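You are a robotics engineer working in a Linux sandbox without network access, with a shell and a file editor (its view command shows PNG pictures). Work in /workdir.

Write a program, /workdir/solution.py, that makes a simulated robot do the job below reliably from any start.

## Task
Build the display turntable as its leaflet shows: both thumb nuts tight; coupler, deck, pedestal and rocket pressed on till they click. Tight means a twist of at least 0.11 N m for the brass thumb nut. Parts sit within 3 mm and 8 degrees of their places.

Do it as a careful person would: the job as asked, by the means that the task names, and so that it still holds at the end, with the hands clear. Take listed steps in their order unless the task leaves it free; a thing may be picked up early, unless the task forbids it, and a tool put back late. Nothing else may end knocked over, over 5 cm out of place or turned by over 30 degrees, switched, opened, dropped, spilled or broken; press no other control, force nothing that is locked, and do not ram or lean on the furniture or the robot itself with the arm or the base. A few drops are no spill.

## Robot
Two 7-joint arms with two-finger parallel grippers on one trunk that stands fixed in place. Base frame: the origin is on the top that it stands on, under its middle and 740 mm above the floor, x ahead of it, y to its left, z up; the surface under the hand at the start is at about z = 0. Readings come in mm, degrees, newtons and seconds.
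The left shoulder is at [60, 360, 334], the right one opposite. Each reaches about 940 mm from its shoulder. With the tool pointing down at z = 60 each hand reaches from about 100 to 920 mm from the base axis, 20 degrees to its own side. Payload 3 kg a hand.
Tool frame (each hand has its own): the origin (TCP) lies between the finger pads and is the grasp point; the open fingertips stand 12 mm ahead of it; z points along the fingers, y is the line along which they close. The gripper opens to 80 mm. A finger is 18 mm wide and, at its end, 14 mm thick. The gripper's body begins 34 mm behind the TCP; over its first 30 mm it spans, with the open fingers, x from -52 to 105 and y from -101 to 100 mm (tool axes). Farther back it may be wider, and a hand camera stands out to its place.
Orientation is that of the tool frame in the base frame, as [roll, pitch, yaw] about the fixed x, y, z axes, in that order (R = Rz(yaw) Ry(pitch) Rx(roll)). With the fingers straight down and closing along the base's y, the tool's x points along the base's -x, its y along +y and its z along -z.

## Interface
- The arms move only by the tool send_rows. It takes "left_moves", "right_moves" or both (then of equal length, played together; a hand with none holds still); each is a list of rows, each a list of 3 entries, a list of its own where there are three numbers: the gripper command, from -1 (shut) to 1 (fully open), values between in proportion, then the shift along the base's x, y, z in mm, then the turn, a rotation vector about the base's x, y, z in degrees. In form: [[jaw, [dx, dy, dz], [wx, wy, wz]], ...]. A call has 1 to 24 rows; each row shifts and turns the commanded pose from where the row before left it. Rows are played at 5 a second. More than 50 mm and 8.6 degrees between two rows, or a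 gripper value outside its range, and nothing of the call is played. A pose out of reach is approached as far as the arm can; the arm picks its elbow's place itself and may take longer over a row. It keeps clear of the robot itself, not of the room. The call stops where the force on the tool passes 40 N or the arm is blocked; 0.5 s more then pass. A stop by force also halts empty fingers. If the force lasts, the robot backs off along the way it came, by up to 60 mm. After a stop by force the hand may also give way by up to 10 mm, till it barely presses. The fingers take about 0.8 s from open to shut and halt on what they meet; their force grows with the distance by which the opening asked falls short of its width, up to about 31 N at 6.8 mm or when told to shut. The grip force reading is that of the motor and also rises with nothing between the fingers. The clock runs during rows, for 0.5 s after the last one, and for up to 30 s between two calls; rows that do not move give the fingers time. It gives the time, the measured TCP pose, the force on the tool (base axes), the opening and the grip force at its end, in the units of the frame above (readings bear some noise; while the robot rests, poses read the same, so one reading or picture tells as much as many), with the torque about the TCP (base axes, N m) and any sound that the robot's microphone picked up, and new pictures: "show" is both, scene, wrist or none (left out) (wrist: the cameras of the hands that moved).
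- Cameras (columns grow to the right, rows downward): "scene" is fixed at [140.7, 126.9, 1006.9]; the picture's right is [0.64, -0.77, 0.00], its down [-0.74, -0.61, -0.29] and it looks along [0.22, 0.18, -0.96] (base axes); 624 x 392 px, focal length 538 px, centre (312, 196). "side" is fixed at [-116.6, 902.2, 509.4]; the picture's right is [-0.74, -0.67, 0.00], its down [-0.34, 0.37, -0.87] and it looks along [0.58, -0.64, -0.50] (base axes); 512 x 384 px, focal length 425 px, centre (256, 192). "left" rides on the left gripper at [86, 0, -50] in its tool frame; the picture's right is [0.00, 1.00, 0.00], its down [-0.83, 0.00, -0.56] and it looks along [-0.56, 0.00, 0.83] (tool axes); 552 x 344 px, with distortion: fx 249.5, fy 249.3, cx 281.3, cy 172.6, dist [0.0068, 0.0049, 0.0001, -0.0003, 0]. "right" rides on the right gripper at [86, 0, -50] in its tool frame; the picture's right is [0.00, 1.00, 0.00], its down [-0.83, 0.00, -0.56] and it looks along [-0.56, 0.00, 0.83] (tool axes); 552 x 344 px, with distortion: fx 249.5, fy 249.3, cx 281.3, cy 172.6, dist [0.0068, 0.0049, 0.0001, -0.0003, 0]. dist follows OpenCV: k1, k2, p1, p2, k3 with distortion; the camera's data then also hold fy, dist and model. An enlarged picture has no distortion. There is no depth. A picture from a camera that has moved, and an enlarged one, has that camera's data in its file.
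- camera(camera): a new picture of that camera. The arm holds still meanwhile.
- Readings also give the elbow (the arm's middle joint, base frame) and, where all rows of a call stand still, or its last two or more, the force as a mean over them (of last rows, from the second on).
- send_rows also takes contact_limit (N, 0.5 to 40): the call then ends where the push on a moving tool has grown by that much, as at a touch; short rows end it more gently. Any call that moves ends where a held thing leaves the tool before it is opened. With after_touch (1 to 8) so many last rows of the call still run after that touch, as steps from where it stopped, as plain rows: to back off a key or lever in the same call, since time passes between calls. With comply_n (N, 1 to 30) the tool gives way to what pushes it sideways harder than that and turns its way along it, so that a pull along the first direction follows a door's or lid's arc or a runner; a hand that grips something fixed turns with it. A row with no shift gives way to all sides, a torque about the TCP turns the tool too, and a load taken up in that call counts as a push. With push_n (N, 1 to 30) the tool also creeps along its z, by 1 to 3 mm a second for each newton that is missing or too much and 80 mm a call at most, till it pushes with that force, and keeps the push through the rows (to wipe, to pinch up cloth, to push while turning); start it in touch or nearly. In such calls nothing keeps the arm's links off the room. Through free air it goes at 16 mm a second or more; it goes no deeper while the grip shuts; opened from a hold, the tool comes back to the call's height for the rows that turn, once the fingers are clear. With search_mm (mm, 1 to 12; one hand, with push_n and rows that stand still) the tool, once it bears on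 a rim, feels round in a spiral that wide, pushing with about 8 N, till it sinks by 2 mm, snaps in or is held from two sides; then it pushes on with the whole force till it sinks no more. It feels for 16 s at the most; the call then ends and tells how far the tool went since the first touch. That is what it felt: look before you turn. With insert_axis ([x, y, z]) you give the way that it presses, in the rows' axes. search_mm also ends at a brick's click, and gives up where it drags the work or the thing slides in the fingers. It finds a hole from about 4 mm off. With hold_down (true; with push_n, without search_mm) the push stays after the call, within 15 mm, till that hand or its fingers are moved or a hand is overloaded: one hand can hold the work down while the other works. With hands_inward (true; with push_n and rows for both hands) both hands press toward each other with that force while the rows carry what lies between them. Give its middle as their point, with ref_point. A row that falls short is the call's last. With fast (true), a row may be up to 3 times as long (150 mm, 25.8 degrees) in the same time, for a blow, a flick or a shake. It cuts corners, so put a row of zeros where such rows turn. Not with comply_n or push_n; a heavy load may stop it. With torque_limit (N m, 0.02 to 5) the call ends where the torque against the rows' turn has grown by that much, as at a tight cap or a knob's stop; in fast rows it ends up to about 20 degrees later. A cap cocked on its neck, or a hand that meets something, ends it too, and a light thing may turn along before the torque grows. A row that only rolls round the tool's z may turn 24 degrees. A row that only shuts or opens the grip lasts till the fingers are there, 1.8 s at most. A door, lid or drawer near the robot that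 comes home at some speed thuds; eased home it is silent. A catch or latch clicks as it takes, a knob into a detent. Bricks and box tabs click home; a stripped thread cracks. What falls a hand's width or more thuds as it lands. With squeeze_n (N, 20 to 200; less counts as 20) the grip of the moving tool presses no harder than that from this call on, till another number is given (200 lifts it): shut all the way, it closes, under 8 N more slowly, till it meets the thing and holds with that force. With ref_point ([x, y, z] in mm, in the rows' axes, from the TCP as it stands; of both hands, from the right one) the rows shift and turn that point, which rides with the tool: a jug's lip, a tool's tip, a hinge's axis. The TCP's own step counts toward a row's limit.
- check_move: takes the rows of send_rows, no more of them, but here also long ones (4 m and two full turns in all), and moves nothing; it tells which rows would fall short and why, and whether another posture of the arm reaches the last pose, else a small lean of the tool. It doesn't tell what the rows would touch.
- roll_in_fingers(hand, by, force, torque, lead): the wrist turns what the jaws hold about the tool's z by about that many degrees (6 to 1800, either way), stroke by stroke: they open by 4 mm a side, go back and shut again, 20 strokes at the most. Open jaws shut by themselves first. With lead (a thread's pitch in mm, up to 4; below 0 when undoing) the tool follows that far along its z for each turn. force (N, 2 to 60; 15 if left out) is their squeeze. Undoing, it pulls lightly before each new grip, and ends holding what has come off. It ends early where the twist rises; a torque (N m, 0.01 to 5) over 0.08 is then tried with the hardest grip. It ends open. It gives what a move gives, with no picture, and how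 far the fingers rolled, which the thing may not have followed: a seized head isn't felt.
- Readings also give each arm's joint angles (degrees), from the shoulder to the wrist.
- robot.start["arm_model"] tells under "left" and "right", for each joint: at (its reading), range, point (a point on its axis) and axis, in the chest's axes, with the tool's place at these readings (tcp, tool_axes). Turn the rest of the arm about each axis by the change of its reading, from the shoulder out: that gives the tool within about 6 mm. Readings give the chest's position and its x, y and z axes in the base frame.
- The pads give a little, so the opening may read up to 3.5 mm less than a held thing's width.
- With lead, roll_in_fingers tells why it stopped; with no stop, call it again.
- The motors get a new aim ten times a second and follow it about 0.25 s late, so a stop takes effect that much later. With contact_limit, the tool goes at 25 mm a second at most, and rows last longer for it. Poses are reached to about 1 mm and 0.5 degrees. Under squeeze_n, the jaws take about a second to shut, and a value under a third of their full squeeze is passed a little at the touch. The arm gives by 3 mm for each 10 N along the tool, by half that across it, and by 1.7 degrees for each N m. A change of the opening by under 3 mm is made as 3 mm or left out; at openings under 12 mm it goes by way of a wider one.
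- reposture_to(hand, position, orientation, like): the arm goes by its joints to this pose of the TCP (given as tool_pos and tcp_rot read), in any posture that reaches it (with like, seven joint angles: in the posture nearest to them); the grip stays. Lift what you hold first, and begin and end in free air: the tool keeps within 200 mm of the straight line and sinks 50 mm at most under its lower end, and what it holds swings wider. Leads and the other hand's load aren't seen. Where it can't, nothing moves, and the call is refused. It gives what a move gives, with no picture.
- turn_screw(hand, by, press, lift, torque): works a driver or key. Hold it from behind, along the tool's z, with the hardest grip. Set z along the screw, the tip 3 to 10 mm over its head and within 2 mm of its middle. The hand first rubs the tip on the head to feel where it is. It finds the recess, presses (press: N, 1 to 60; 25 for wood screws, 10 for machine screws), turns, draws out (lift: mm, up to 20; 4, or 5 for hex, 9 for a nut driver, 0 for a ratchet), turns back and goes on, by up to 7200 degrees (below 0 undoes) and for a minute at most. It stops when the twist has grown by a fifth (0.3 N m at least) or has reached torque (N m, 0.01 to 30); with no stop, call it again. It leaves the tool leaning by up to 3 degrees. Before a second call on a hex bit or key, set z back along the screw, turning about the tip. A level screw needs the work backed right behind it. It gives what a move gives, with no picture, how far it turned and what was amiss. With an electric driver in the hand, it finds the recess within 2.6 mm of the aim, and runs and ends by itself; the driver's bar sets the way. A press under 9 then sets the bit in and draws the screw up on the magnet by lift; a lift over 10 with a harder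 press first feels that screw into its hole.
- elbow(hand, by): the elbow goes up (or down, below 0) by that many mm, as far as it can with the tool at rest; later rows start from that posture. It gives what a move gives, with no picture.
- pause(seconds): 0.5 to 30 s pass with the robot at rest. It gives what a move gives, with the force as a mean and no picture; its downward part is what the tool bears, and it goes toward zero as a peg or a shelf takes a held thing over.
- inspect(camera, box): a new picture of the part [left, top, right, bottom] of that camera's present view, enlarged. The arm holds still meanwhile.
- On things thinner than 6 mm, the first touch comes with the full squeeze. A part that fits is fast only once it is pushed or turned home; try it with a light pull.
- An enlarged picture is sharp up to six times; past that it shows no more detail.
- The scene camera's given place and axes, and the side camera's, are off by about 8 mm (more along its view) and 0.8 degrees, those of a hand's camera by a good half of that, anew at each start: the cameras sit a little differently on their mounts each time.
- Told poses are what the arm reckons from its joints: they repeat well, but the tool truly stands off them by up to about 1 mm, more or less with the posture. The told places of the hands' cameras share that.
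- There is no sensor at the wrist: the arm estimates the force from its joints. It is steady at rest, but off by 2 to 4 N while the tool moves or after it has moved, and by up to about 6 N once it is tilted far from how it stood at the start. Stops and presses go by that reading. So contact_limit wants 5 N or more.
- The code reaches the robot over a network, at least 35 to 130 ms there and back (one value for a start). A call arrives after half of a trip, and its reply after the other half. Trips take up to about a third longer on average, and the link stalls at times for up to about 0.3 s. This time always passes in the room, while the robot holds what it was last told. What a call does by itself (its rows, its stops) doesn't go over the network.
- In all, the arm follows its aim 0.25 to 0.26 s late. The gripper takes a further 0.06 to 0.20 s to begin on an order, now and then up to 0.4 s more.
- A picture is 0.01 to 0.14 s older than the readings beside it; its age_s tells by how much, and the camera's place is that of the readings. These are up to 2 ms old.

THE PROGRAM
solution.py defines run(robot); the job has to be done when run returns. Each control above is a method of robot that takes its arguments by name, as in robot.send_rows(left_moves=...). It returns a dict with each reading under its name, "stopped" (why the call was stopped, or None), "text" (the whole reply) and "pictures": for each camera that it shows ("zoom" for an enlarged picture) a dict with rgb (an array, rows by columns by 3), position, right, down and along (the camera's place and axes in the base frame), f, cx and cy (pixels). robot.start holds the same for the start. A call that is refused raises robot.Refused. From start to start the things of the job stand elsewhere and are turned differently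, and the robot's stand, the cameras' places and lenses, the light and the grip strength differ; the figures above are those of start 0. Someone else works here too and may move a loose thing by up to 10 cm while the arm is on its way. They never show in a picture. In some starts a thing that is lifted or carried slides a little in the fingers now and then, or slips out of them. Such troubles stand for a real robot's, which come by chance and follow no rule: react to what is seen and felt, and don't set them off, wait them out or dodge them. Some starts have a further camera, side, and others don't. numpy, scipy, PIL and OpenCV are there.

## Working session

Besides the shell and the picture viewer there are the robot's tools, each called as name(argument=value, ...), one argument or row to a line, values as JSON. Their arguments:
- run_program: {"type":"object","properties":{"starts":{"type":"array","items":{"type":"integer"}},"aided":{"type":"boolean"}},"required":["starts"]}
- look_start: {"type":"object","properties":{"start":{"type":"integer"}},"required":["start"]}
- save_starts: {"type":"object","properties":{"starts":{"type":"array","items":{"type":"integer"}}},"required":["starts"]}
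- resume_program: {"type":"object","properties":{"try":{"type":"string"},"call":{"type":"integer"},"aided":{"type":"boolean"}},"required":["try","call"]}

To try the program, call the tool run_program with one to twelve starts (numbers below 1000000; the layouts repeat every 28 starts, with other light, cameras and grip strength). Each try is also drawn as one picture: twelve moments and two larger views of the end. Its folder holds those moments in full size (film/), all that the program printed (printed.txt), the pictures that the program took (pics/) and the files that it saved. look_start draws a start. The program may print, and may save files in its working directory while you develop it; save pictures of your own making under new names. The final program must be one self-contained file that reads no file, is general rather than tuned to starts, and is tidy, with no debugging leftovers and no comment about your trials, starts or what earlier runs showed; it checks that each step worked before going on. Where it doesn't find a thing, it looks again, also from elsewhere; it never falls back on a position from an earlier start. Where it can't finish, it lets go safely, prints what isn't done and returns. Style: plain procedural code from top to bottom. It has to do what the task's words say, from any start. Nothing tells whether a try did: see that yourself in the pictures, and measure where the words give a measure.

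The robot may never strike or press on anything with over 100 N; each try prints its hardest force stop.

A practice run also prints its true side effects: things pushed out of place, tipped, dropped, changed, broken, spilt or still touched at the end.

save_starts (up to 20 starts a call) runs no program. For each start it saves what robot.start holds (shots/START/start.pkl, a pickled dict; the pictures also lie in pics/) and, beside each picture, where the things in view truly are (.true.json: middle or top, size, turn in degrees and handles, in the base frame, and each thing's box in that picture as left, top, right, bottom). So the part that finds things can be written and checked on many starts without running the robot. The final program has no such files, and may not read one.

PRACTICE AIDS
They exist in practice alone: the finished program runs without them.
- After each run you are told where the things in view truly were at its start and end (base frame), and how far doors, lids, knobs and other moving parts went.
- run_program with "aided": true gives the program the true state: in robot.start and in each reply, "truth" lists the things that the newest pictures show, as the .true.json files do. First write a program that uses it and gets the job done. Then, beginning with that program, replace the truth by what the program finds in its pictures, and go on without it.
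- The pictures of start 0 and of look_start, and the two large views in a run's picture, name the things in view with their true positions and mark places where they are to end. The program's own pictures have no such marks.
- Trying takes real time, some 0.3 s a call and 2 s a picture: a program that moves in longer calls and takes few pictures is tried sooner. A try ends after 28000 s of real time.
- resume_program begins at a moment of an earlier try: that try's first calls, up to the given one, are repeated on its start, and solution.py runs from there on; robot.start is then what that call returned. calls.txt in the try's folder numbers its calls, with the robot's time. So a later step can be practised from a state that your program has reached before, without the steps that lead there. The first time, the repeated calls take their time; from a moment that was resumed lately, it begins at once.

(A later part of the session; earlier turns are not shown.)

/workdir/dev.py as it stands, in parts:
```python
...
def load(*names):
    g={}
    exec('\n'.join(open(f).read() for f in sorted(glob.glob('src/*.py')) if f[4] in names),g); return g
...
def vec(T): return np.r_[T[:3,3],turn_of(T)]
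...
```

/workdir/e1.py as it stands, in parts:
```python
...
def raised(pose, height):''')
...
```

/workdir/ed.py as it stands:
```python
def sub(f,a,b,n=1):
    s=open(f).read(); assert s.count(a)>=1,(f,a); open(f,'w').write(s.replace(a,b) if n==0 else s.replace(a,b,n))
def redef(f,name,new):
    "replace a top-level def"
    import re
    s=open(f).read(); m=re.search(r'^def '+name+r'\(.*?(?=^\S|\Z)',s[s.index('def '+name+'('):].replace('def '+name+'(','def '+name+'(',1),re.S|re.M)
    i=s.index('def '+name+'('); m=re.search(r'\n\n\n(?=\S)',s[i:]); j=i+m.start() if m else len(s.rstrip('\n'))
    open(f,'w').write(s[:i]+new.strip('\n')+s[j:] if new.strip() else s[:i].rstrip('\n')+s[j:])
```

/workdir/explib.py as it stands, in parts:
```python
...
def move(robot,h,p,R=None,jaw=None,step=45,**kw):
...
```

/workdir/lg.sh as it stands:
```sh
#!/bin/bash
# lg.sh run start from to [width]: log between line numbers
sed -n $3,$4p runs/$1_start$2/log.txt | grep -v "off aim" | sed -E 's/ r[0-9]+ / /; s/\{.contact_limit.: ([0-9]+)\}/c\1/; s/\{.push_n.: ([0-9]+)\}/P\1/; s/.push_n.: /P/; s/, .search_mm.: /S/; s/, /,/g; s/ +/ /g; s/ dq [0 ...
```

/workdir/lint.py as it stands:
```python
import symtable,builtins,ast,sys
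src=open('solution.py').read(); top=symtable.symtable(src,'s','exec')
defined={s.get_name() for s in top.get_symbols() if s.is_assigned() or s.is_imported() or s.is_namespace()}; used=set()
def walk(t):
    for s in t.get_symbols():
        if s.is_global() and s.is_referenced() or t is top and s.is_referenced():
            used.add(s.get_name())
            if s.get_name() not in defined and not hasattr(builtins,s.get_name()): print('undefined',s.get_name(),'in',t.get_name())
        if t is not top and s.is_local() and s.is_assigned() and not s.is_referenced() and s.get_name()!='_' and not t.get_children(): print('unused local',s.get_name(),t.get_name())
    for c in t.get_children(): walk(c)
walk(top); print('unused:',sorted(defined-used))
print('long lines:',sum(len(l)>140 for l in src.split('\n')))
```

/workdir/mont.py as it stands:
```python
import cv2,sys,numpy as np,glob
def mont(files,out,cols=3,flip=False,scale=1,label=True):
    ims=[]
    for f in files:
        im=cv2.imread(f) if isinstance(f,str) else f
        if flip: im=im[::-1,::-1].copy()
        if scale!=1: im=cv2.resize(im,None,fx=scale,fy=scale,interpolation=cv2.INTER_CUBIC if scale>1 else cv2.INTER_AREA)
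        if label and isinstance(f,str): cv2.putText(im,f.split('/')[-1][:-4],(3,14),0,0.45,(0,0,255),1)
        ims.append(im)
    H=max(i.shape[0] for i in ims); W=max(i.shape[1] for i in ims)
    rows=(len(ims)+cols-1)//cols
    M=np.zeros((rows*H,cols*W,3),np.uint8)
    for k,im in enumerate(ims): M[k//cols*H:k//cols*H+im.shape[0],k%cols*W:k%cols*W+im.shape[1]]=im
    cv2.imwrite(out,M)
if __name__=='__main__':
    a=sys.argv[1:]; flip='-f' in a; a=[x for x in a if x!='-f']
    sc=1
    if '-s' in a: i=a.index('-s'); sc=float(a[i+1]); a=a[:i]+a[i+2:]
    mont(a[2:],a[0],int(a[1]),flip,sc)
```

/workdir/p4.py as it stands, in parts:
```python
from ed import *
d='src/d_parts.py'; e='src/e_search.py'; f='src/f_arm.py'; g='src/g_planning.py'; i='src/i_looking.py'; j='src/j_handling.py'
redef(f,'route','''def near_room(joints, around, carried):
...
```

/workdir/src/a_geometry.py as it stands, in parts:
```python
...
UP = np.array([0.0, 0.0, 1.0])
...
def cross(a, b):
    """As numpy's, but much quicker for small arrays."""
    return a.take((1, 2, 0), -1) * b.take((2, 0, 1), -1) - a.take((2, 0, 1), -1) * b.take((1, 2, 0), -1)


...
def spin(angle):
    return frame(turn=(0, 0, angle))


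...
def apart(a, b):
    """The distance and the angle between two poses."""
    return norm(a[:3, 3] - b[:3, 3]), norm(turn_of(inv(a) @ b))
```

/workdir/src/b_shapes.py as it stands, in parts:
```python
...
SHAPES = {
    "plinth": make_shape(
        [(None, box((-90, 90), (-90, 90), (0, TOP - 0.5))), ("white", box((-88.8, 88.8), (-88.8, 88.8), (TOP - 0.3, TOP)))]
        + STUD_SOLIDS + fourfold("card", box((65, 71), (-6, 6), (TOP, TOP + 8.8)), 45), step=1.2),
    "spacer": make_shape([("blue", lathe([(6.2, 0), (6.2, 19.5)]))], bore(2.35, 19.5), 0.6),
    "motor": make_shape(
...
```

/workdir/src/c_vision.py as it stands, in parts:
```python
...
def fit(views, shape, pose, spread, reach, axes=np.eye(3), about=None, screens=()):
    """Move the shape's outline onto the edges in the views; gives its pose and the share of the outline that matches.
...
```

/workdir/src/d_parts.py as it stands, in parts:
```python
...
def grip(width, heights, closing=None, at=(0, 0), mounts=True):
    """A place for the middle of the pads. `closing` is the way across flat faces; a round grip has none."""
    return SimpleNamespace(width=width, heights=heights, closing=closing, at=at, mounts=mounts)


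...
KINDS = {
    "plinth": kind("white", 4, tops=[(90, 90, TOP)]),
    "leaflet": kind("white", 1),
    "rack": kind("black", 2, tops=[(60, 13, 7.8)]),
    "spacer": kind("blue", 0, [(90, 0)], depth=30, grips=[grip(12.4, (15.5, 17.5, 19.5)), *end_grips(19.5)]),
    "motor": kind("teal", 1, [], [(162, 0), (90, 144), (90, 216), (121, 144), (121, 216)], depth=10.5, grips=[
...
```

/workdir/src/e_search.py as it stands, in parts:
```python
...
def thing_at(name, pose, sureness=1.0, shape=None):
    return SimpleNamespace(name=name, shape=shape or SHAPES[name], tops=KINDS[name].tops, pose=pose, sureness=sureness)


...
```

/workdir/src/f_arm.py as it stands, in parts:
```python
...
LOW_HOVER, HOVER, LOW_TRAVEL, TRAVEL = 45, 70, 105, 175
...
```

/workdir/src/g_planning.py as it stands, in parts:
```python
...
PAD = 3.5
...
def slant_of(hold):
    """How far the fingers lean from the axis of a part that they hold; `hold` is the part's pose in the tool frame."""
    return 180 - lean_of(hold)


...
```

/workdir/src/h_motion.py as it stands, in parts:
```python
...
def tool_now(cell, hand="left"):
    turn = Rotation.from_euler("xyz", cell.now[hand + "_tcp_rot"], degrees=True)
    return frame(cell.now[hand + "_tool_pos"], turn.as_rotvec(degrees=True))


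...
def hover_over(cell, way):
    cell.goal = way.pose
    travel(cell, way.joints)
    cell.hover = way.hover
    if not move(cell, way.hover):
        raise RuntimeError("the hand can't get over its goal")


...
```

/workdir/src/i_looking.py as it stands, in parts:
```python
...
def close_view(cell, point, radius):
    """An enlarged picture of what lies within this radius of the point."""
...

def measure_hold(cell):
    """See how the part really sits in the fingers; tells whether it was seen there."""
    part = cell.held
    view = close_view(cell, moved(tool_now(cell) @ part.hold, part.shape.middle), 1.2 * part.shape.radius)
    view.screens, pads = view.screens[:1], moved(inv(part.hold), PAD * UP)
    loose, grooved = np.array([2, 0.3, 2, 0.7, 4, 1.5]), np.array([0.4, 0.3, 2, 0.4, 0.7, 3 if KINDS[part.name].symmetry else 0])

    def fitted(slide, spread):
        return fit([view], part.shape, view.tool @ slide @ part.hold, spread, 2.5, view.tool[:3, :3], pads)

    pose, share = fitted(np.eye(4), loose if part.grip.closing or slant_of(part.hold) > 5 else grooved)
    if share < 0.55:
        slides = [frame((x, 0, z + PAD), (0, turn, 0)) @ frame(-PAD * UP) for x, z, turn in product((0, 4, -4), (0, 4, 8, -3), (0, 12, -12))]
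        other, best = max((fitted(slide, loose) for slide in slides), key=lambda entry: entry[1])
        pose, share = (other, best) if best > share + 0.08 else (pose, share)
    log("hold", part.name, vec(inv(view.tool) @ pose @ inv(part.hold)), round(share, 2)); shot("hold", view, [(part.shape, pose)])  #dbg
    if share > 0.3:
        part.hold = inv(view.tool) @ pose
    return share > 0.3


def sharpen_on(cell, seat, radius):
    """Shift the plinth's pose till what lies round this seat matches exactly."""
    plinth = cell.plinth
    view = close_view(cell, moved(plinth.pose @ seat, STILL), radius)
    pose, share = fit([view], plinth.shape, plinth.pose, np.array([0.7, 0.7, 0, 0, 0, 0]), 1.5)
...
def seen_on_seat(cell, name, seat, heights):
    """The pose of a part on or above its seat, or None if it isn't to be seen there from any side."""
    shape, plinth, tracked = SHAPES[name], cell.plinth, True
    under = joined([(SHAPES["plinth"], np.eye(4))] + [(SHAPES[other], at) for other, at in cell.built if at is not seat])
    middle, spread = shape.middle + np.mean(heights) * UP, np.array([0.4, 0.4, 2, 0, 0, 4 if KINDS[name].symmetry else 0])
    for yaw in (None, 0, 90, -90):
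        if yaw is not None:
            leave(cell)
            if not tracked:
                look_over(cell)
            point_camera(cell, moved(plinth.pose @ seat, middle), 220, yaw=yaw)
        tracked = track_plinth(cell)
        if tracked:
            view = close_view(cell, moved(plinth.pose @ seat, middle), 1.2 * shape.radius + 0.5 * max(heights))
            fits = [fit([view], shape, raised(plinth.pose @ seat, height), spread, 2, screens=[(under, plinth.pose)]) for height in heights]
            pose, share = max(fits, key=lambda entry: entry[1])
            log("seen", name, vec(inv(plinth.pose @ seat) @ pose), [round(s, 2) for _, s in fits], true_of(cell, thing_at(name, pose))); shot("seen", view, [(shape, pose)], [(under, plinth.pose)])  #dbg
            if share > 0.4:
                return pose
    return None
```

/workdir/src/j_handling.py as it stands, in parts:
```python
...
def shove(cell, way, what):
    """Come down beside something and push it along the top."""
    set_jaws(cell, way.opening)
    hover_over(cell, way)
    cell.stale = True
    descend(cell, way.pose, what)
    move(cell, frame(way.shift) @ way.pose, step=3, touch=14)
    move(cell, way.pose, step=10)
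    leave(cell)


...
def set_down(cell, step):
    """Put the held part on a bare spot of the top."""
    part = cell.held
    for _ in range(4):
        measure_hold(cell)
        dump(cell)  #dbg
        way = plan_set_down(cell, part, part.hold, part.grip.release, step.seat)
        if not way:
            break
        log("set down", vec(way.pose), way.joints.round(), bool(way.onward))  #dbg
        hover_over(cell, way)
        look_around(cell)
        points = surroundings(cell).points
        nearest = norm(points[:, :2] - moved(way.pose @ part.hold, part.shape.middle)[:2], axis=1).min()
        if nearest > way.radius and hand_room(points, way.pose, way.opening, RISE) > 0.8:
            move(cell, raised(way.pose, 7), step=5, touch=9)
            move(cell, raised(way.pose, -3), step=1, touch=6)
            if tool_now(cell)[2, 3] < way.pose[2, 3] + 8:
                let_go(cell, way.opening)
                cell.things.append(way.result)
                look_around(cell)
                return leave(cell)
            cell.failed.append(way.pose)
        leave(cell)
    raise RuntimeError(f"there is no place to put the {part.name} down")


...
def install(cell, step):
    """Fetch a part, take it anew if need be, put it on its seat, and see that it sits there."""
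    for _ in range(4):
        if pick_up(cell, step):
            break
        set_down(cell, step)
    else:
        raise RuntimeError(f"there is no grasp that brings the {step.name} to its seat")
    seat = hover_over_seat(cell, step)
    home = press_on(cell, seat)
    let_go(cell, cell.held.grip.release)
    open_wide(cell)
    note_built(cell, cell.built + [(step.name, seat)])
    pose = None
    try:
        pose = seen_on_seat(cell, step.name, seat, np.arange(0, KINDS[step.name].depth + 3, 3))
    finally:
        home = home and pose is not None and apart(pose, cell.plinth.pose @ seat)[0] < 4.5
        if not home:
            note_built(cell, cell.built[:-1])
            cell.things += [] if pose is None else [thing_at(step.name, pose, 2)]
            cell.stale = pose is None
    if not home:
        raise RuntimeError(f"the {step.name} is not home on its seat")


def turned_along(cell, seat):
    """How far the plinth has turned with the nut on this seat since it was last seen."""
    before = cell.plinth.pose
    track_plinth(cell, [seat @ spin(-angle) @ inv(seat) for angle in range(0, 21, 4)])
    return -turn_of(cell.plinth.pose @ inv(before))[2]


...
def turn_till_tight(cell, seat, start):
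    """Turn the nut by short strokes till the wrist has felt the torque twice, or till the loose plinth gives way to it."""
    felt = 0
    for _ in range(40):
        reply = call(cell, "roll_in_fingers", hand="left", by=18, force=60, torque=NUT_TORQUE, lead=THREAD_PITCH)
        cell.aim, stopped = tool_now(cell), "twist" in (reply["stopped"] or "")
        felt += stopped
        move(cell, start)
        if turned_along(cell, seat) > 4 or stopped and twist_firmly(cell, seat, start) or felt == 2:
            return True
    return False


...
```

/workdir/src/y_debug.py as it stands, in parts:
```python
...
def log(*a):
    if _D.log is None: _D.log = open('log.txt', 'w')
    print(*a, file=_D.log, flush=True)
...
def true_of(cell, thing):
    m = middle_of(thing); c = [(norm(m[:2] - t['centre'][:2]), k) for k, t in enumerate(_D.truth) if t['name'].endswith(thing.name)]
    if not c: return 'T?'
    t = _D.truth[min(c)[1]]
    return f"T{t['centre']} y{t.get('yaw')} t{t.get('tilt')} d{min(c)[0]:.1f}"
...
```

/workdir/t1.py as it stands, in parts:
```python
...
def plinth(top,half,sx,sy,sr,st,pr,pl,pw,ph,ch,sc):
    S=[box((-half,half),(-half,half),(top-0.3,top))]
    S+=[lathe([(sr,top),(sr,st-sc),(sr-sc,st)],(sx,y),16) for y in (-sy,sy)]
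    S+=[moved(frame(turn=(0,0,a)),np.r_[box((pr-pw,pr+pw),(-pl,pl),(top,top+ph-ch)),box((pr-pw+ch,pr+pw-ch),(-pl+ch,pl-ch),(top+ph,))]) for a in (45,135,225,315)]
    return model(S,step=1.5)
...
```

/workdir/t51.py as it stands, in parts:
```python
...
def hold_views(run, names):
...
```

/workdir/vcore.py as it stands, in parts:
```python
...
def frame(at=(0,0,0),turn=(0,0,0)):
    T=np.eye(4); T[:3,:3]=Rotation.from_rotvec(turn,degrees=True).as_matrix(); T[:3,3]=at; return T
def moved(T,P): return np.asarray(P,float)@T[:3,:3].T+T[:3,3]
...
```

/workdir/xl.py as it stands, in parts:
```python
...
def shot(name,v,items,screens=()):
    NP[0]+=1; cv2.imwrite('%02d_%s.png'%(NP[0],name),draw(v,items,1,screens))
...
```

View /workdir/v/m.png

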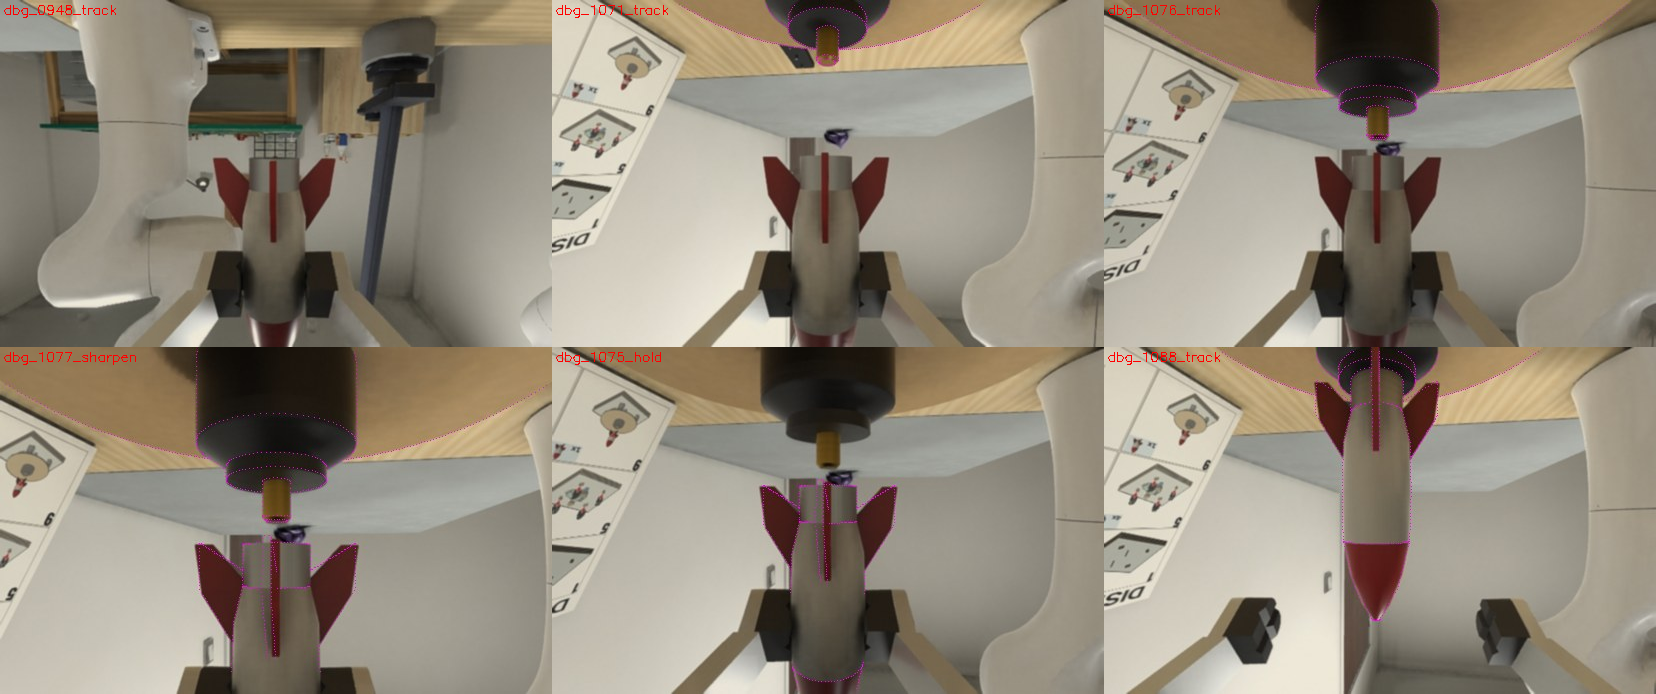

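```bash
cd /workdir; cp -r src src_bak9; grep -n "HOVER.*=" src/f_arm.py | head -3
cat > e.py <<'E'
from ed import *
redef('src/i_looking.py','measure_hold','''def measure_hold(cell):
    """See how the part really sits in the fingers; tells whether it was seen there."""
    part = cell.held
    view = close_view(cell, moved(tool_now(cell) @ part.hold, part.shape.middle), 1.2 * part.shape.radius)
    view.screens, pads = view.screens[:1], moved(inv(part.hold), PAD * UP)
    rolls = KINDS[part.name].symmetry and not part.grip.closing  # it may have turned round its own axis, and that shows
    across, along = view.tool[:3, 1], (view.tool @ part.hold if rolls else view.tool)[:3, 2]
    axes, turns = np.c_[cross(across, along), across, along], range(-44, 45, 4) if rolls else (0,)
    loose, grooved = np.array([2, 0.3, 2, 0.7, 4, 3 if rolls else 1.5]), np.array([0.4, 0.3, 2, 0.4, 0.7, 3 if rolls else 0])

    def best_fit(holds, spread):
        fits = [fit([view], part.shape, view.tool @ hold, spread, 2.5, axes, pads) for hold in holds]
        return max(fits, key=lambda entry: entry[1] - apart(entry[0], view.tool @ part.hold)[1] / 400)

    pose, share = best_fit([part.hold @ spin(turn) for turn in turns], loose if part.grip.closing or slant_of(part.hold) > 5 else grooved)
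    if share < 0.55:
        slides = [frame((x, 0, z + PAD), (0, tilt, 0)) @ frame(-PAD * UP) for x, z, tilt in product((0, 4, -4), (0, 4, 8, -3), (0, 12, -12))]
        other, best = best_fit([slide @ part.hold @ spin(turn) for slide in slides for turn in turns if turn in (-8, 0, 8)], loose)
        other, best = best_fit([inv(view.tool) @ other @ spin(turn) for turn in turns], loose)
        pose, share = (other, best) if best > share + 0.08 else (pose, share)
    log("hold", part.name, vec(inv(part.hold) @ inv(view.tool) @ pose), round(share, 2)); shot("hold", view, [(part.shape, pose)])  #dbg
    if share > 0.3:
        part.hold = inv(view.tool) @ pose
    return share > 0.3
''')
sub('src/i_looking.py','''            fits = [fit([view], shape, raised(plinth.pose @ seat, height), spread, 2, screens=[(under, plinth.pose)]) for height in heights]
''','''            fits = [fit([view], shape, plinth.pose @ guess, spread, 2, screens=[(under, plinth.pose)]) for guess in guesses]
''')
sub('src/i_looking.py','''    for yaw in (None, 0, 90, -90):
''','''    turns = (0, 8, -8, 16, -16) if KINDS[name].clicks and KINDS[name].symmetry else (0,)
    places = [raised(seat, height) @ spin(turn) for turn in turns for height in heights]
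    for yaw in (None, 0, 90, -90):
''')
sub('src/i_looking.py','plinth.pose @ guess, spread, 2, screens=[(under, plinth.pose)]) for guess in guesses]','plinth.pose @ place, spread, 2, screens=[(under, plinth.pose)]) for place in places]')
sub('src/i_looking.py','[round(s, 2) for _, s in fits], true_of(cell, thing_at(name, pose))','round(share, 2), true_of(cell, thing_at(name, pose))')
sub('src/j_handling.py','''        hover_over(cell, way)
        if not measure_hold(cell) or''','''        hover_over(cell, way)
        if slant_of(part.hold) > 50:  # from higher up, the camera would look past the plinth
            move(cell, raised(way.pose, LOW_HOVER), touch=12)
        if not measure_hold(cell) or''')
sub('src/j_handling.py','''        home = home and pose is not None and apart(pose, cell.plinth.pose @ seat)[0] < 4.5
''','''        home = home and (KINDS[step.name].clicks if pose is None else apart(pose, cell.plinth.pose @ seat)[0] < 4.5)
''')
sub('src/j_handling.py','by=18','by=12')
sub('src/j_handling.py','''    felt = 0
    for _ in range(40):''','''    felt = 0
    for _ in range(60):''')
sub('src/j_handling.py','for angle in range(0, 21, 4)','for angle in range(0, 17, 4)')
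E
python e.py; cat > t52.py <<'E'
"replay measure_hold on saved pictures, from a disturbed guess"
from t51 import *
import rv
G=load(*'abcdefghi')
G['log']=lambda *a:None; G['shot']=lambda *a:None; G['vec']=vec
for run in sys.argv[1:]:
    for name,call,view,pose,share in hold_views(run,('rocket','coupler')):
        hold=inv(view.tool)@pose; out=[]
        if run.endswith('353'): hold=frame((0,0,26.5))@frame(turn=(0,180,0))@spin(np.degrees(np.arctan2(*(frame(turn=(0,180,0))@hold)[[1,0],0])))
        for d in (np.eye(4),spin(17)):
            cell=SimpleNamespace(held=SimpleNamespace(name=name,shape=SHAPES[name],hold=hold@d,grip=SimpleNamespace(closing=None)))
            G['close_view']=lambda *a:view; G['tool_now']=lambda c:view.tool
            got=[]; G['log']=lambda *a:got.append(a[-1])
            t=time.time(); G['measure_hold'](cell); out.append(f"{vec(inv(hold)@cell.held.hold).round(1)} {got[0]} {time.time()-t:.1f}s")
        print(run[-3:],call,name,share,*out,flush=True)
E
export OMP_NUM_THREADS=1 OPENBLAS_NUM_THREADS=1; python t52.py 047_start353 047_start346 047_start349 047_start345 047_start347 047_start350 047_start355 | tr -s ' '
```

```text
18:LOW_HOVER, HOVER, LOW_TRAVEL, TRAVEL = 45, 70, 105, 175
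353 1282 coupler 0.4 [ 0. 0.1 -1.9 -0.1 -0.3 -8.2] 0.75 0.5s [ 0. 0.1 -1.9 -0.1 -0.3 -8.1] 0.75 0.5s
353 1287 coupler 0.42 [ 0.1 0.1 -1.9 -0.1 -0.2 -8.1] 0.75 0.5s [ 0. 0.1 -1.9 -0.1 -0.2 -8. ] 0.75 0.5s
346 1037 coupler 0.75 [ 0. -0. -0. -0.1 -0. 0. ] 0.75 0.4s [ 0. -0. -0. -0.1 -0. 0. ] 0.75 0.4s
346 1071 coupler 0.79 [-0. 0. 0. 0. 0. -0.] 0.79 0.5s [-0. 0. 0. 0. 0. -0.] 0.79 0.5s
346 1076 coupler 0.8 [-0. -0. -0. -0. 0. 0.] 0.8 0.5s [-0. -0. -0. -0. 0. 0.] 0.8 0.5s
346 1189 rocket 0.86 [-0. 0. -0. 0. 0.1 0.1] 0.88 0.7s [-0. 0. -0. 0.1 0.1 0.1] 0.87 0.6s
346 1220 rocket 0.63 [ 0. 0.1 -0. 0.2 0. -4.9] 0.76 0.6s [ 0. 0.1 -0. 0.2 0.1 -4.9] 0.75 0.6s
346 1225 rocket 0.64 [ 0.2 0.1 0. 0.3 -0.3 -5. ] 0.8 0.6s [ 0.3 0.1 0. 0.4 -0.3 -5. ] 0.79 0.6s
349 685 coupler 0.81 [ 0. 0.1 0.1 0.2 -0.1 0. ] 0.8 0.5s [ 0. 0.1 0.1 0.2 -0.1 0. ] 0.79 0.4s
349 719 coupler 0.81 [ 0. 0. 0. 0.1 -0.1 0.1] 0.82 0.5s [ 0. 0. 0. 0.1 -0.1 0.1] 0.82 0.6s
349 724 coupler 0.8 [ 0. 0. 0. 0. -0. 0.] 0.8 0.5s [ 0. 0. 0. 0. -0. 0.] 0.8 0.5s
349 829 rocket 0.87 [ 1.6 -0.4 0. -0.3 -1.4 -0.8] 0.92 0.5s [ 0.9 -0.2 -0.1 -0.3 -0.7 16.8] 0.88 0.5s
349 860 rocket 0.62 [-0.4 0.2 -0.1 0.1 0.5 -4.8] 0.76 0.6s [-0.4 0.2 -0.1 0.1 0.5 -4.8] 0.76 0.6s
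349 865 rocket 0.56 [ 0.7 0.1 0.1 0. -0.7 -4.8] 0.78 0.7s [ 0.7 0.1 0.1 0. -0.7 -4.8] 0.78 0.7s
345 948 coupler 0.73 [ 0.2 0.3 0.3 -0.2 -0.1 0.1] 0.81 0.6s [ 0.2 0.3 0.3 -0.2 -0.1 0.1] 0.81 0.5s
345 953 coupler 0.78 [ 0. 0. 0. -0.1 -0. 0. ] 0.79 0.5s [ 0. 0. 0. -0.1 -0. 0. ] 0.79 0.5s
345 1093 rocket 0.69 [-0. -0. 0. -0. 0. -0.1] 0.7 0.7s [ 0.4 0.2 -0.1 0. -0.5 3.3] 0.7 0.7s
345 1121 rocket 0.59 [ 0.5 -0.3 0.2 1.5 0.8 0.1] 0.7 0.7s [ 0.8 -0.3 0.1 1.4 0.3 2.3] 0.7 0.7s
345 1245 rocket 0.71 [ 0.1 -0. 0. -0. -0.1 0.3] 0.71 0.6s [ 0.1 -0. 0. -0. -0.1 0.4] 0.71 0.6s
345 1250 rocket 0.68 [-0. -0. 0. -0. 0.1 -0.2] 0.68 0.6s [-0. -0. 0. -0. 0. -0.2] 0.69 0.6s
347 857 coupler 0.84 [-0. 0.1 -0.1 0.4 0.3 -0.1] 0.84 0.4s [-0. 0.1 -0.1 0.4 0.3 -0.1] 0.84 0.5s
347 888 coupler 0.81 [ 0. -0. -0. -0. -0. 0.] 0.82 0.5s [ 0. -0. -0. -0. -0. 0.] 0.82 0.5s
347 893 coupler 0.79 [-0. -0. -0. -0. -0. 0.] 0.79 0.5s [-0. -0. -0. -0. -0. 0.] 0.79 0.5s
347 1003 rocket 0.75 [ 0. -0.1 -0.1 0.1 0.1 -0.1] 0.77 0.6s [ 0. -0.1 -0.2 0.1 0.1 -0.5] 0.79 0.6s
347 1008 rocket 0.8 [ 0.1 -0.1 -0.2 0.2 0.1 -0.3] 0.81 0.7s [ 0.1 -0.1 -0.2 0.2 0.1 -0.3] 0.8 0.6s
350 789 coupler 0.82 [-0.2 0. -0.1 0.1 0.1 -0. ] 0.83 0.5s [-0.2 0. -0.1 0.1 0.1 -0. ] 0.83 0.5s
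350 794 coupler 0.78 [ 0. 0. -0. 0.1 -0.1 -0.1] 0.78 0.5s [-0. 0. -0. 0. -0.1 -0. ] 0.78 0.5s
350 801 coupler 0.77 [ 0. 0. -0. 0. -0.2 -0.1] 0.77 0.5s [ 0. 0. -0. 0. -0.1 -0. ] 0.77 0.5s
350 926 rocket 0.85 [ 0.1 0. 0. 0. -0.1 0.1] 0.85 0.6s [ 0.1 -0. 0. -0. -0.2 -0. ] 0.85 0.6s
350 931 rocket 0.85 [ 0. 0. 0. 0. -0.1 0.1] 0.85 0.6s [ 0. 0. 0. 0. -0. 0.] 0.85 0.6s
355 712 coupler 0.82 [ 0. -0. -0. -0. -0. -0.] 0.83 0.5s [ 0. -0. -0. -0. -0. -0.] 0.82 0.5s
355 717 coupler 0.78 [ 0.1 -0. -0.1 -0. -0. 0. ] 0.79 0.5s [ 0.1 -0. -0.1 -0. -0. 0. ] 0.79 0.5s
355 825 rocket 0.77 [ 0. 0. 0. 0. -0. 0.] 0.77 0.7s [ 0. 0. 0. -0. -0. -0.] 0.77 0.7s
355 856 rocket 0.68 [-0. 0.1 -0. 0.2 0. -4.8] 0.81 0.6s [-0. 0.1 -0. 0.1 0. -4.9] 0.8 0.6s
355 861 rocket 0.71 [-0.3 0.2 -0. 0.2 0.3 -4.8] 0.81 0.6s [-0.3 0.2 -0. 0.2 0.3 -4.8] 0.81 0.6s
```

```bash
cd /workdir; ./lg.sh 047 353 44 160 160 | grep -v "^ #.*repo\|^new [^s]\|^leaflets\|^stock"; d=runs/047_start353; python mont.py v/m.png 3 $d/dbg_0041_close.jpg $d/dbg_0093_close.jpg $d/dbg_0116_close.jpg $d/dbg_0139_close.jpg $d/dbg_0138_around.jpg $d/dbg_0148_hold.jpg
```

```text
 #42 t71.7 send1 [500.4,454.5,88.7] [D,0.0,165.2] F[1.6,1.1,0.1] w21.4 
 #43 t73.6 send7c12 [501.1,454.8,59.2] [D,0.0,165.2] F[0.8,1.1,-0.1] w21.4 
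 #44 t76.0 send9c9 [501.0,455.4,19.2] [D,0.0,165.2] F[0.6,0.9,0.3] w21.4 
 #45 t76.9 send1 [501.0,455.4,19.3] [D,0.0,165.2] F[0.6,0.9,0.5] w11.3 
 #46 t78.1 send3 [500.8,454.8,34.8] [D,0.0,165.2] F[0.3,0.2,-0.1] w11.3 
 #47 t79.2 send3 [500.6,454.4,89.3] [D,0.0,165.2] F[1.3,1.0,-0.8] w11.3 
 #48 t80.8 send5 [500.4,454.5,175.1] [D,-0.1,165.2] F[1.0,1.1,-0.4] w11.3 
mount [343.33 438.87 46.05 178.27 24.87 0. ] [20. 15. -42. 145. -157. -26. -26.] 40
refused [-10. -1. -2. 146. 0. 35. -27.] [20. 15. -42. 145. -157. -26. -26.] 4 reposture_to was refused: it found no way there; nothing moved
TROUBLE the spacer has slipped out of the fingers
===== spacer False 82.7
 #50 t84.1 send1 [511.7,468.5,174.5] [176.6,-1.6,156.1] F[1.4,1.8,-0] w8.0 
 #53 t90.8 send1 [485.4,-117.7,338.4] [D,-34.2,-179.7] F[2.0,3.1,-0.3] w79.6 
plinth [311.86 452.59 0.57 -0. 0. -89.07] [0.84,0.84,0.87,0.97] T?
new spacer [524.64 327.71 6.22] lean 90 yaw -270 sure 0.72 T?
new spacer [571.16 730.71 9.75] lean 0 yaw -0 sure 0.59 T?
study 0.84 spacer [524.75 328.09 6.18] lean 90 yaw -89 sure 0.77 T?
plan (289,False,([524.75,328.09, 16.68, -1.09,180. , 0. ]),([6., 1., -2.,144., 0., 35., 5.])) spacer [524.75 328.09 6.18] lean 90 yaw -89 sure 0.77 
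 #87 t160.6 send1 [491.8,357.3,136.0] [D,5.1,140.0] F[0.5,0.7,-1.5] w28.0 
 #89 t163.8 send3 [524.4,328.2,87.1] [D,0.0,-179.3] F[1.1,1.0,0.2] w28.0 
 #90 t165.0 send1 [524.3,328.0,86.7] [D,0.0,-179.3] F[1.1,0.2,0.3] w80.0 
close 0.92 spacer [523.22 328.15 6.18] lean 90 yaw -89 sure 0.84 T?
 #94 t168.6 send1 [524.3,327.9,86.7] [D,0.0,-179.3] F[1.0,0.2,0.3] w28.7 
 #95 t170.6 send7c12 [523.7,328.2,56.6] [D,0.1,-179.3] F[0.8,0.6,-0.5] w28.7 
 #96 t173.1 send9c9 [523.4,327.9,23.5] [D,0.4,-179.4] F[1.3,0.9,-0.4] w28.7 stopped in row 9 TOUCH
TROUBLE something is in the way of the fingers at the spacer
===== spacer False 173.1
 #97 t174.3 send3 [523.4,327.9,39.7] [D,0.1,-179.4] F[0.9,-0.7,-0.9] w28.7 
 #98 t175.4 send3 [523.4,327.8,86.5] [D,0.0,-179.4] F[0.9,0.3,-0.2] w28.7 
 #99 t177.0 send5 [524.3,328.8,175.2] [D,-0.5,-179.3] F[0.7,0.2,-2.1] w28.7 
 #101 t180.1 send1 [489.8,329.4,138.7] [D,0.2,-179.8] F[-0.7,1.5,0.3] w80.0 
study 0.72 spacer [524.44 328.15 6.18] lean 90 yaw -89 sure 0.66 T?
plan (322,False,([524.3 ,340.15, 16.68, -1.08,180. , 0. ]),([3., 1., -0.,144., 0., 35., 3.])) spacer [524.44 328.15 6.18] lean 90 yaw -89 sure 0.66 
 #110 t197.9 send1 [490.2,357.7,135.7] [D,5.1,140.1] F[0.7,-0.3,-0.9] w50.0 
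 #112 t201.1 send3 [524.0,340.5,86.7] [D,0.1,-179.4] F[0.4,0.5,-0.7] w50.0 
 #113 t202.2 send1 [524.3,340.2,86.8] [D,0.1,-179.4] F[0.8,1.1,-0.1] w80.0 
close 0.72 spacer [523.27 328.18 6.18] lean 90 yaw -91 sure 0.66 T?
 #117 t206.2 send1 [524.3,340.2,86.7] [D,0.1,-179.4] F[0.7,1.1,-0.1] w50.0 
 #118 t208.2 send7c12 [523.7,340.6,57.1] [D,0.1,179.6] F[0.4,0.6,-0.1] w50.0 
 #119 t210.9 send9c9 [523.9,340.4,20.4] [D,0.2,179.1] F[0.4,0.8,-0.5] w50.0 stopped in row 9 TOUCH
TROUBLE something is in the way of the fingers at the spacer
===== spacer False 210.9
 #120 t212.1 send3 [523.5,340.1,36.4] [D,0.2,179.2] F[1.0,1.1,-0.5] w50.0 
 #121 t213.2 send3 [523.1,340.2,86.4] [D,0.2,179.1] F[1.5,0.2,-1.0] w50.0 
 #122 t214.8 send5 [523.3,340.1,175.0] [D,-0.2,-179.2] F[0.8,0.7,0.4] w50.0 
 #124 t217.9 send1 [490.1,329.2,139.3] [D,-0.2,179.8] F[2.0,2.3,1.1] w80.0 
study 0.78 spacer [524.71 328.21 6.18] lean 90 yaw -89 sure 0.72 T?
plan (341,False,([523.57,340.19, 16.56, -1.58,164.99, 0.21]),([2., -2., -0.,154., -4., 13., 7.])) spacer [524.71 328.21 6.18] lean 90 yaw -89 sure 0.72 
 #133 t236.6 send1 [490.1,358.3,136.1] [D,4.8,140.2] F[0.4,0.1,-0.6] w50.0 
 #135 t239.8 send3 [523.5,340.3,86.8] [D,15.0,-178.9] F[0.7,0.8,-0.4] w50.0 
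 #136 t241.0 send1 [523.3,340.3,86.8] [D,15.0,-178.9] F[0.7,0.9,-0.5] w80.0 
close 0.88 spacer [523.47 328.08 6.18] lean 90 yaw -89 sure 0.78 T?
 #140 t245.6 send1 [523.3,340.3,86.7] [D,15.0,-178.9] F[0.6,0.8,-0.6] w50.0 
 #141 t247.6 send7c12 [522.2,340.3,56.4] [D,15.0,-179.4] F[1.3,-1.2,0.2] w50.0 
 #142 t250.0 send9c9 [522.4,340.1,16.5] [D,15.0,-179.4] F[0.8,0.9,-1.2] w50.0 
 #143 t251.1 send1 [522.4,340.1,16.6] [D,15.0,-179.4] F[0.8,0.9,-1.1] w19.2 
 #144 t252.3 send3 [522.4,339.9,33.1] [D,15.0,-179.4] F[0.8,1.1,-1.3] w19.2 
 #145 t253.4 send3 [521.9,340.1,86.3] [D,15.0,-179.4] F[1.3,-0.8,-0.1] w19.2 
 #146 t255.0 send5 [522.7,340.5,175.2] [D,15.1,-178.9] F[-1.5,0.9,-0.9] w19.2 
hold spacer [-1.17 -0.02 1.93 0.05 -0.84 -0.07] 0.99
```

View /workdir/v/m.png

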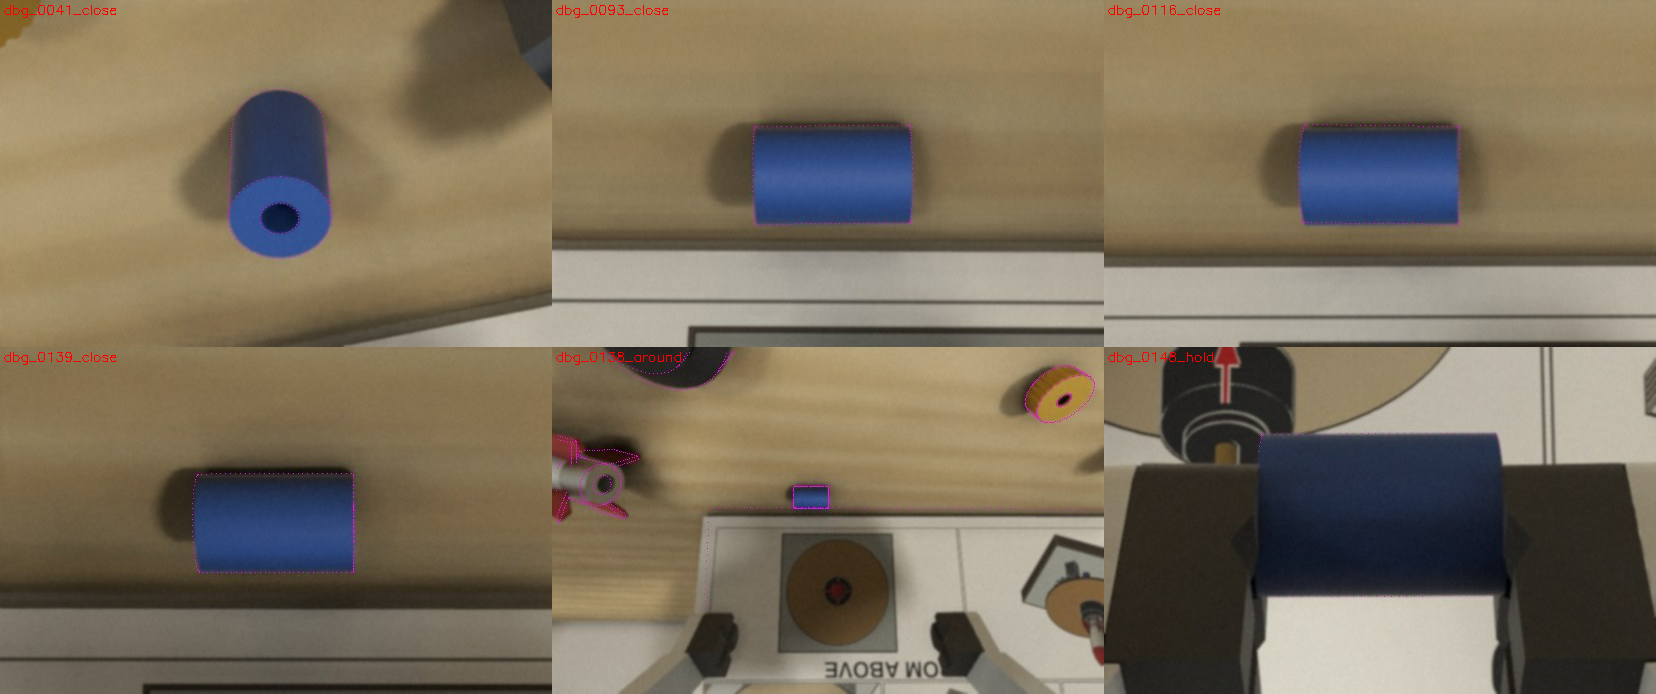

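```bash
cd /workdir; cat build.sh; ./build.sh final; python lint.py | cut -c1-220; wc solution.py; cat src/f_arm.py | sed '/^def way_down/,$d'
```

```text
#!/bin/bash
# ./build.sh -> solution.py with logging; ./build.sh final -> the tidy one
if [ "$1" = final ]; then cat src/[a-x]_*.py | grep -v '#dbg$' > solution.py; else cat src/[a-y]_*.py > solution.py; fi
python -m py_compile solution.py && wc -l solution.py
1963 solution.py
unused local k make_shape
unused local normals make_shape
unused local i make_shape
unused local normal make_shape
unused local half finger_boxes
unused local features read_colours
unused local total read_colours
unused local x sunk
unused local y sunk
unused local z sunk
unused local level closing_ways
unused local axis closing_ways
unused local side finger_marks
unused: ['falls_of', 'run']
long lines: 8
  1963  13304 103628 solution.py


# ---------------------------------------------------------------- the left arm: postures and the room round it

SHOULDER = np.array([60.0, 360.0, 334.0])
SIGNS = np.array([-1, 1, -1, 1, -1, 1, -1])
LIMITS = np.array([(-164, 164), (-99, 99), (-164, 164), (6, 174), (-164, 164), (-33, 179), (-209, 119)])
UPPER_ARM, FOREARM, ELBOW_OFFSET, WRIST_OFFSET, HAND_LENGTH = 316, 384, 82.5, 88, 207
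HAND_BOXES = np.array([[(-26, -104, -60), (26, 104, -32)], [(-34, -104, -110), (34, 104, -60)], [(70, -18, -82), (108, 18, -38)],
                       [(-54, -18, -90), (-28, 18, -46)], [(30, -18, -110), (90, 18, -60)]])
HAND_CORNERS = np.vstack([box(*corners.T) for corners in np.r_[HAND_BOXES, finger_boxes(40)]])
HAND_BALLS = np.array([(0, y * share, z, radius) for y, z, radius in ((73, -53, 23), (58, -97, 33)) for share in (-1, -0.33, 0.33, 1)]
                      + [(93, 0, -59, 12), (-40, 0, -68, 18)])
# What the arm keeps clear of: its own base, the trunk and the base of the right arm, as (x, y, z, radius).
FIXED_BALLS = np.array([(65, 354, 0, 106), (65, 354, 40, 108), (65, 354, 85, 103), (65, 354, 119, 104), (-20, 360, 44, 103),
                        (60, 360, 174, 84), (60, 360, 214, 85), (30, 0, 20, 62), (30, 0, 100, 62)]
                       + [(30, 0, z, 24) for z in range(160, 900, 40)] + [(60, -360, z, 110) for z in range(0, 700, 100)])
LOW_HOVER, HOVER, LOW_TRAVEL, TRAVEL = 45, 70, 105, 175
WIDE_OPEN = 80


def cheapest(options):
    return min((option for option in options if option and option.cost < np.inf), key=lambda option: option.cost, default=None)


def angle_round(axis, a, b):
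    return np.degrees(np.arctan2((cross(a, b) * axis).sum(-1), (a * b).sum(-1)))


def links(joints):
    """For rows of joint angles: the seven joint axes, the elbow, the wrist and the tool's pose."""
    angles = np.radians(joints * SIGNS).T[..., None]
    axes = [np.array([0.0, 1.0, 0.0]), UP + np.zeros((len(joints), 3))]
    for angle in angles[:6]:
        axes.append(axes[-2] * np.cos(angle) + cross(axes[-1], axes[-2]) * np.sin(angle))
    upper, hinge, fore, pitch, z = axes[3:]
    outward = cross(pitch, z)
    x = outward * np.cos(angles[6]) + cross(z, outward) * np.sin(angles[6])
    elbow = SHOULDER + UPPER_ARM * upper + ELBOW_OFFSET * cross(hinge, upper)
    wrist = elbow + FOREARM * fore - ELBOW_OFFSET * cross(hinge, fore)
    tool = np.tile(np.eye(4), (len(joints), 1, 1))
    tool[:, :3] = np.stack([x, cross(z, x), z, wrist + HAND_LENGTH * z - WRIST_OFFSET * outward], 2)
    return np.stack(axes[1:], 1), elbow, wrist, tool


def postures(pose):
    """Rows of joint angles that put the tool at this pose, a few for each angle of the last joint."""
    last, branch, side = np.array(np.meshgrid(np.arange(*LIMITS[6], 4), (1, -1), (1, -1))).reshape(3, -1, 1)
    x, y, z, at = pose[:3].T
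    outward = np.cos(np.radians(last)) * x + np.sin(np.radians(last)) * y
    pitch, reach = cross(z, outward), at - HAND_LENGTH * z + WRIST_OFFSET * outward - SHOULDER
    a, b, c = np.hypot(UPPER_ARM, ELBOW_OFFSET), np.hypot(FOREARM, ELBOW_OFFSET), norm(reach, axis=1, keepdims=True)
    along, slant = reach / c, (reach / c * pitch).sum(1, keepdims=True)
    with np.errstate(invalid="ignore", divide="ignore"):
        at_wrist = np.arccos((b * b + c * c - a * a) / (2 * b * c)) + np.arctan2(ELBOW_OFFSET, FOREARM)
        at_shoulder = np.arccos((a * a + c * c - b * b) / (2 * a * c)) + np.arctan2(ELBOW_OFFSET, UPPER_ARM)
        share, across = -slant / np.tan(at_wrist) / np.sqrt(1 - slant ** 2), unit(pitch - slant * along)
        across = share * across + branch * np.sqrt(1 - share ** 2) * cross(along, across)
        fore, upper = np.cos(at_wrist) * along + np.sin(at_wrist) * across, np.cos(at_shoulder) * along - np.sin(at_shoulder) * across
        hinge, swing = cross(along, across), side * unit(cross(UP, upper))
        joints = SIGNS * np.c_[angle_round(UP, np.array([0, 1, 0]), swing), angle_round(swing, UP, upper),
                               angle_round(upper, swing, hinge), angle_round(hinge, upper, fore), angle_round(fore, hinge, pitch),
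                               angle_round(pitch, fore, z), -last]
        return joints[((joints > LIMITS[:, 0]) & (joints < LIMITS[:, 1])).all(1)]


def follow(joints, pose):
    """Where rows of joint angles end up when the tool moves on to a nearby pose, and whether each gets there smoothly."""
    smooth = True
    for share in (1 / 4, 1 / 3, 1 / 2, 1, 1):
        axes, elbow, wrist, tool = links(joints)
        pivots = np.stack([SHOULDER + 0 * elbow] * 3 + [elbow, wrist, wrist, tool[:, :3, 3]], 1)
        slopes = np.concatenate([cross(axes, tool[:, None, :3, 3] - pivots), 200 * axes], 2) * SIGNS[:, None]
        error = np.c_[pose[:3, 3] - tool[:, :3, 3], 100 * cross(tool[:, :3, :3].transpose(0, 2, 1), pose[:3, :3].T).sum(1)]
        step = share * np.degrees(slopes @ np.linalg.solve(slopes.transpose(0, 2, 1) @ slopes + 20 * np.eye(6), error[..., None]))[..., 0]
        joints = joints + step
        smooth &= ((abs(step) < 10) & (joints > LIMITS[:, 0] + 1) & (joints < LIMITS[:, 1] - 1)).all(1)
    return joints, smooth & (norm(error, axis=1) < 3)


def balls(centres, radii):
    return np.dstack([np.stack(centres, 1), np.tile(radii, (len(centres[0]), 1))])


def arm_room(joints, around, travelling=False, carried=None):
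    """For rows of joint angles: how far (mm, or degrees) the arm stays from its limits, from itself and from what is around.

    The robot wants more room when it is travelling by its joints. The hand counts against the things
    around only where `carried` gives the points of its load (which may be none).
    """
    axes, elbow, wrist, tool = links(joints)
    _, swing, upper, hinge, fore, pitch, z = axes.transpose(1, 0, 2)
    flange = tool[:, :3, 3] - HAND_LENGTH * z
    shoulder = balls([SHOULDER + 35 * swing - 70 * UP] + [SHOULDER + d * swing for d in (-68, 0, 68)]
                     + [SHOULDER + d * upper for d in (70, 130, 190)], [72] + [75] * 6)
    lower_arm = balls([elbow + d * hinge for d in (-55, 55)] + [wrist - d * fore for d in (310, 260, 210)], [55] * 5)
    wrist = balls([wrist - d * fore - 80 * pitch for d in (160, 110, 60)] + [wrist + d * pitch for d in (-75, -30, 15)]
                  + [flange + d * z for d in (-19, 15, 65)], [30, 45, 40, 36, 36, 64, 53, 36, 36])
    fingers = [(0, side * (around.opening / 2 + 5), -8, 13) for side in (1, -1)]
    hand = np.r_[HAND_BALLS, fingers, np.zeros((0, 4)) if carried is None else np.c_[carried, np.full(len(carried), 3)]]
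    hand = balls((tool[:, :3, :3] @ hand[:, :3].T + tool[:, :3, 3:]).transpose(2, 0, 1), hand[:, 3])

    def gaps(a, b):
        distance = np.sqrt(sum((a[:, :, None, k] - b[:, None, :, k]) ** 2 for k in range(3)))
        return (distance - a[:, :, None, 3] - b[:, None, :, 3]).min((1, 2))

    def from_obstacles(a):
        return (np.minimum(around.tree.query(a[..., :3], distance_upper_bound=135)[0], a[..., 2]) - a[..., 3]).min(1) - 22

    far = np.hstack([wrist, hand])
    whole = np.hstack([lower_arm, far])
    return np.min([np.minimum(joints - LIMITS[:, 0], LIMITS[:, 1] - joints).min(1) * 2 - 8 * travelling,
                   gaps(far, shoulder) - 20 * travelling, gaps(wrist[:, 1:2], shoulder[:, [1, 3]]) - 23,
                   gaps(whole, FIXED_BALLS[None]) - 5 * travelling, around.wall - (whole[..., 0] + whole[..., 3]).max(1) - 25,
                   from_obstacles(lower_arm) - 40, from_obstacles(wrist if carried is None else far),
                   abs(joints[:, None] - around.refused).max(2).min(1) - 20 * travelling], axis=0)


def hand_room(points, pose, opening, heights=(0,)):
    """How far the hand stays from these points, at this pose and at these heights above it."""
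    boxes = np.r_[HAND_BOXES, finger_boxes(opening)]
    corners = moved(pose, HAND_CORNERS)
    points = points[((points > corners.min(0) - 12) & (points < corners.max(0) + (12, 12, 12 + max(heights)))).all(1)]
    points = np.vstack([points - height * UP for height in heights])
    points = moved(inv(pose), points[points[:, 2] > corners[:, 2].min() - 12])
    outside = np.maximum(boxes[:, None, 0] - points, points - boxes[:, None, 1])
    return norm(np.maximum(outside, 0), axis=2).min(initial=12)


def lowest_of_hand(pose):
    return moved(pose, HAND_CORNERS)[:, 2].min()


def posture_cost(joints, room, around):
    return (0.15 * abs(joints[:, 2]) + 0.03 * abs(joints - around.joints).sum(1) + np.maximum(0, 15 - room)
            + 12 * np.maximum(0, 5 - room) + np.where(room > 0, 0, np.inf))


def walk(joints, room, poses, around):
    """Follow these tool poses from rows of joint angles; yields each pose with the rows there and their least room so far."""
    for pose in poses:
        joints, room, alive = joints.copy(), room.copy(), room > 0
        if alive.any():
            joints[alive], reached = follow(joints[alive], pose)
            room[alive] = np.where(reached, np.minimum(room[alive], arm_room(joints[alive], around)), -np.inf)
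        yield pose, joints, room
```

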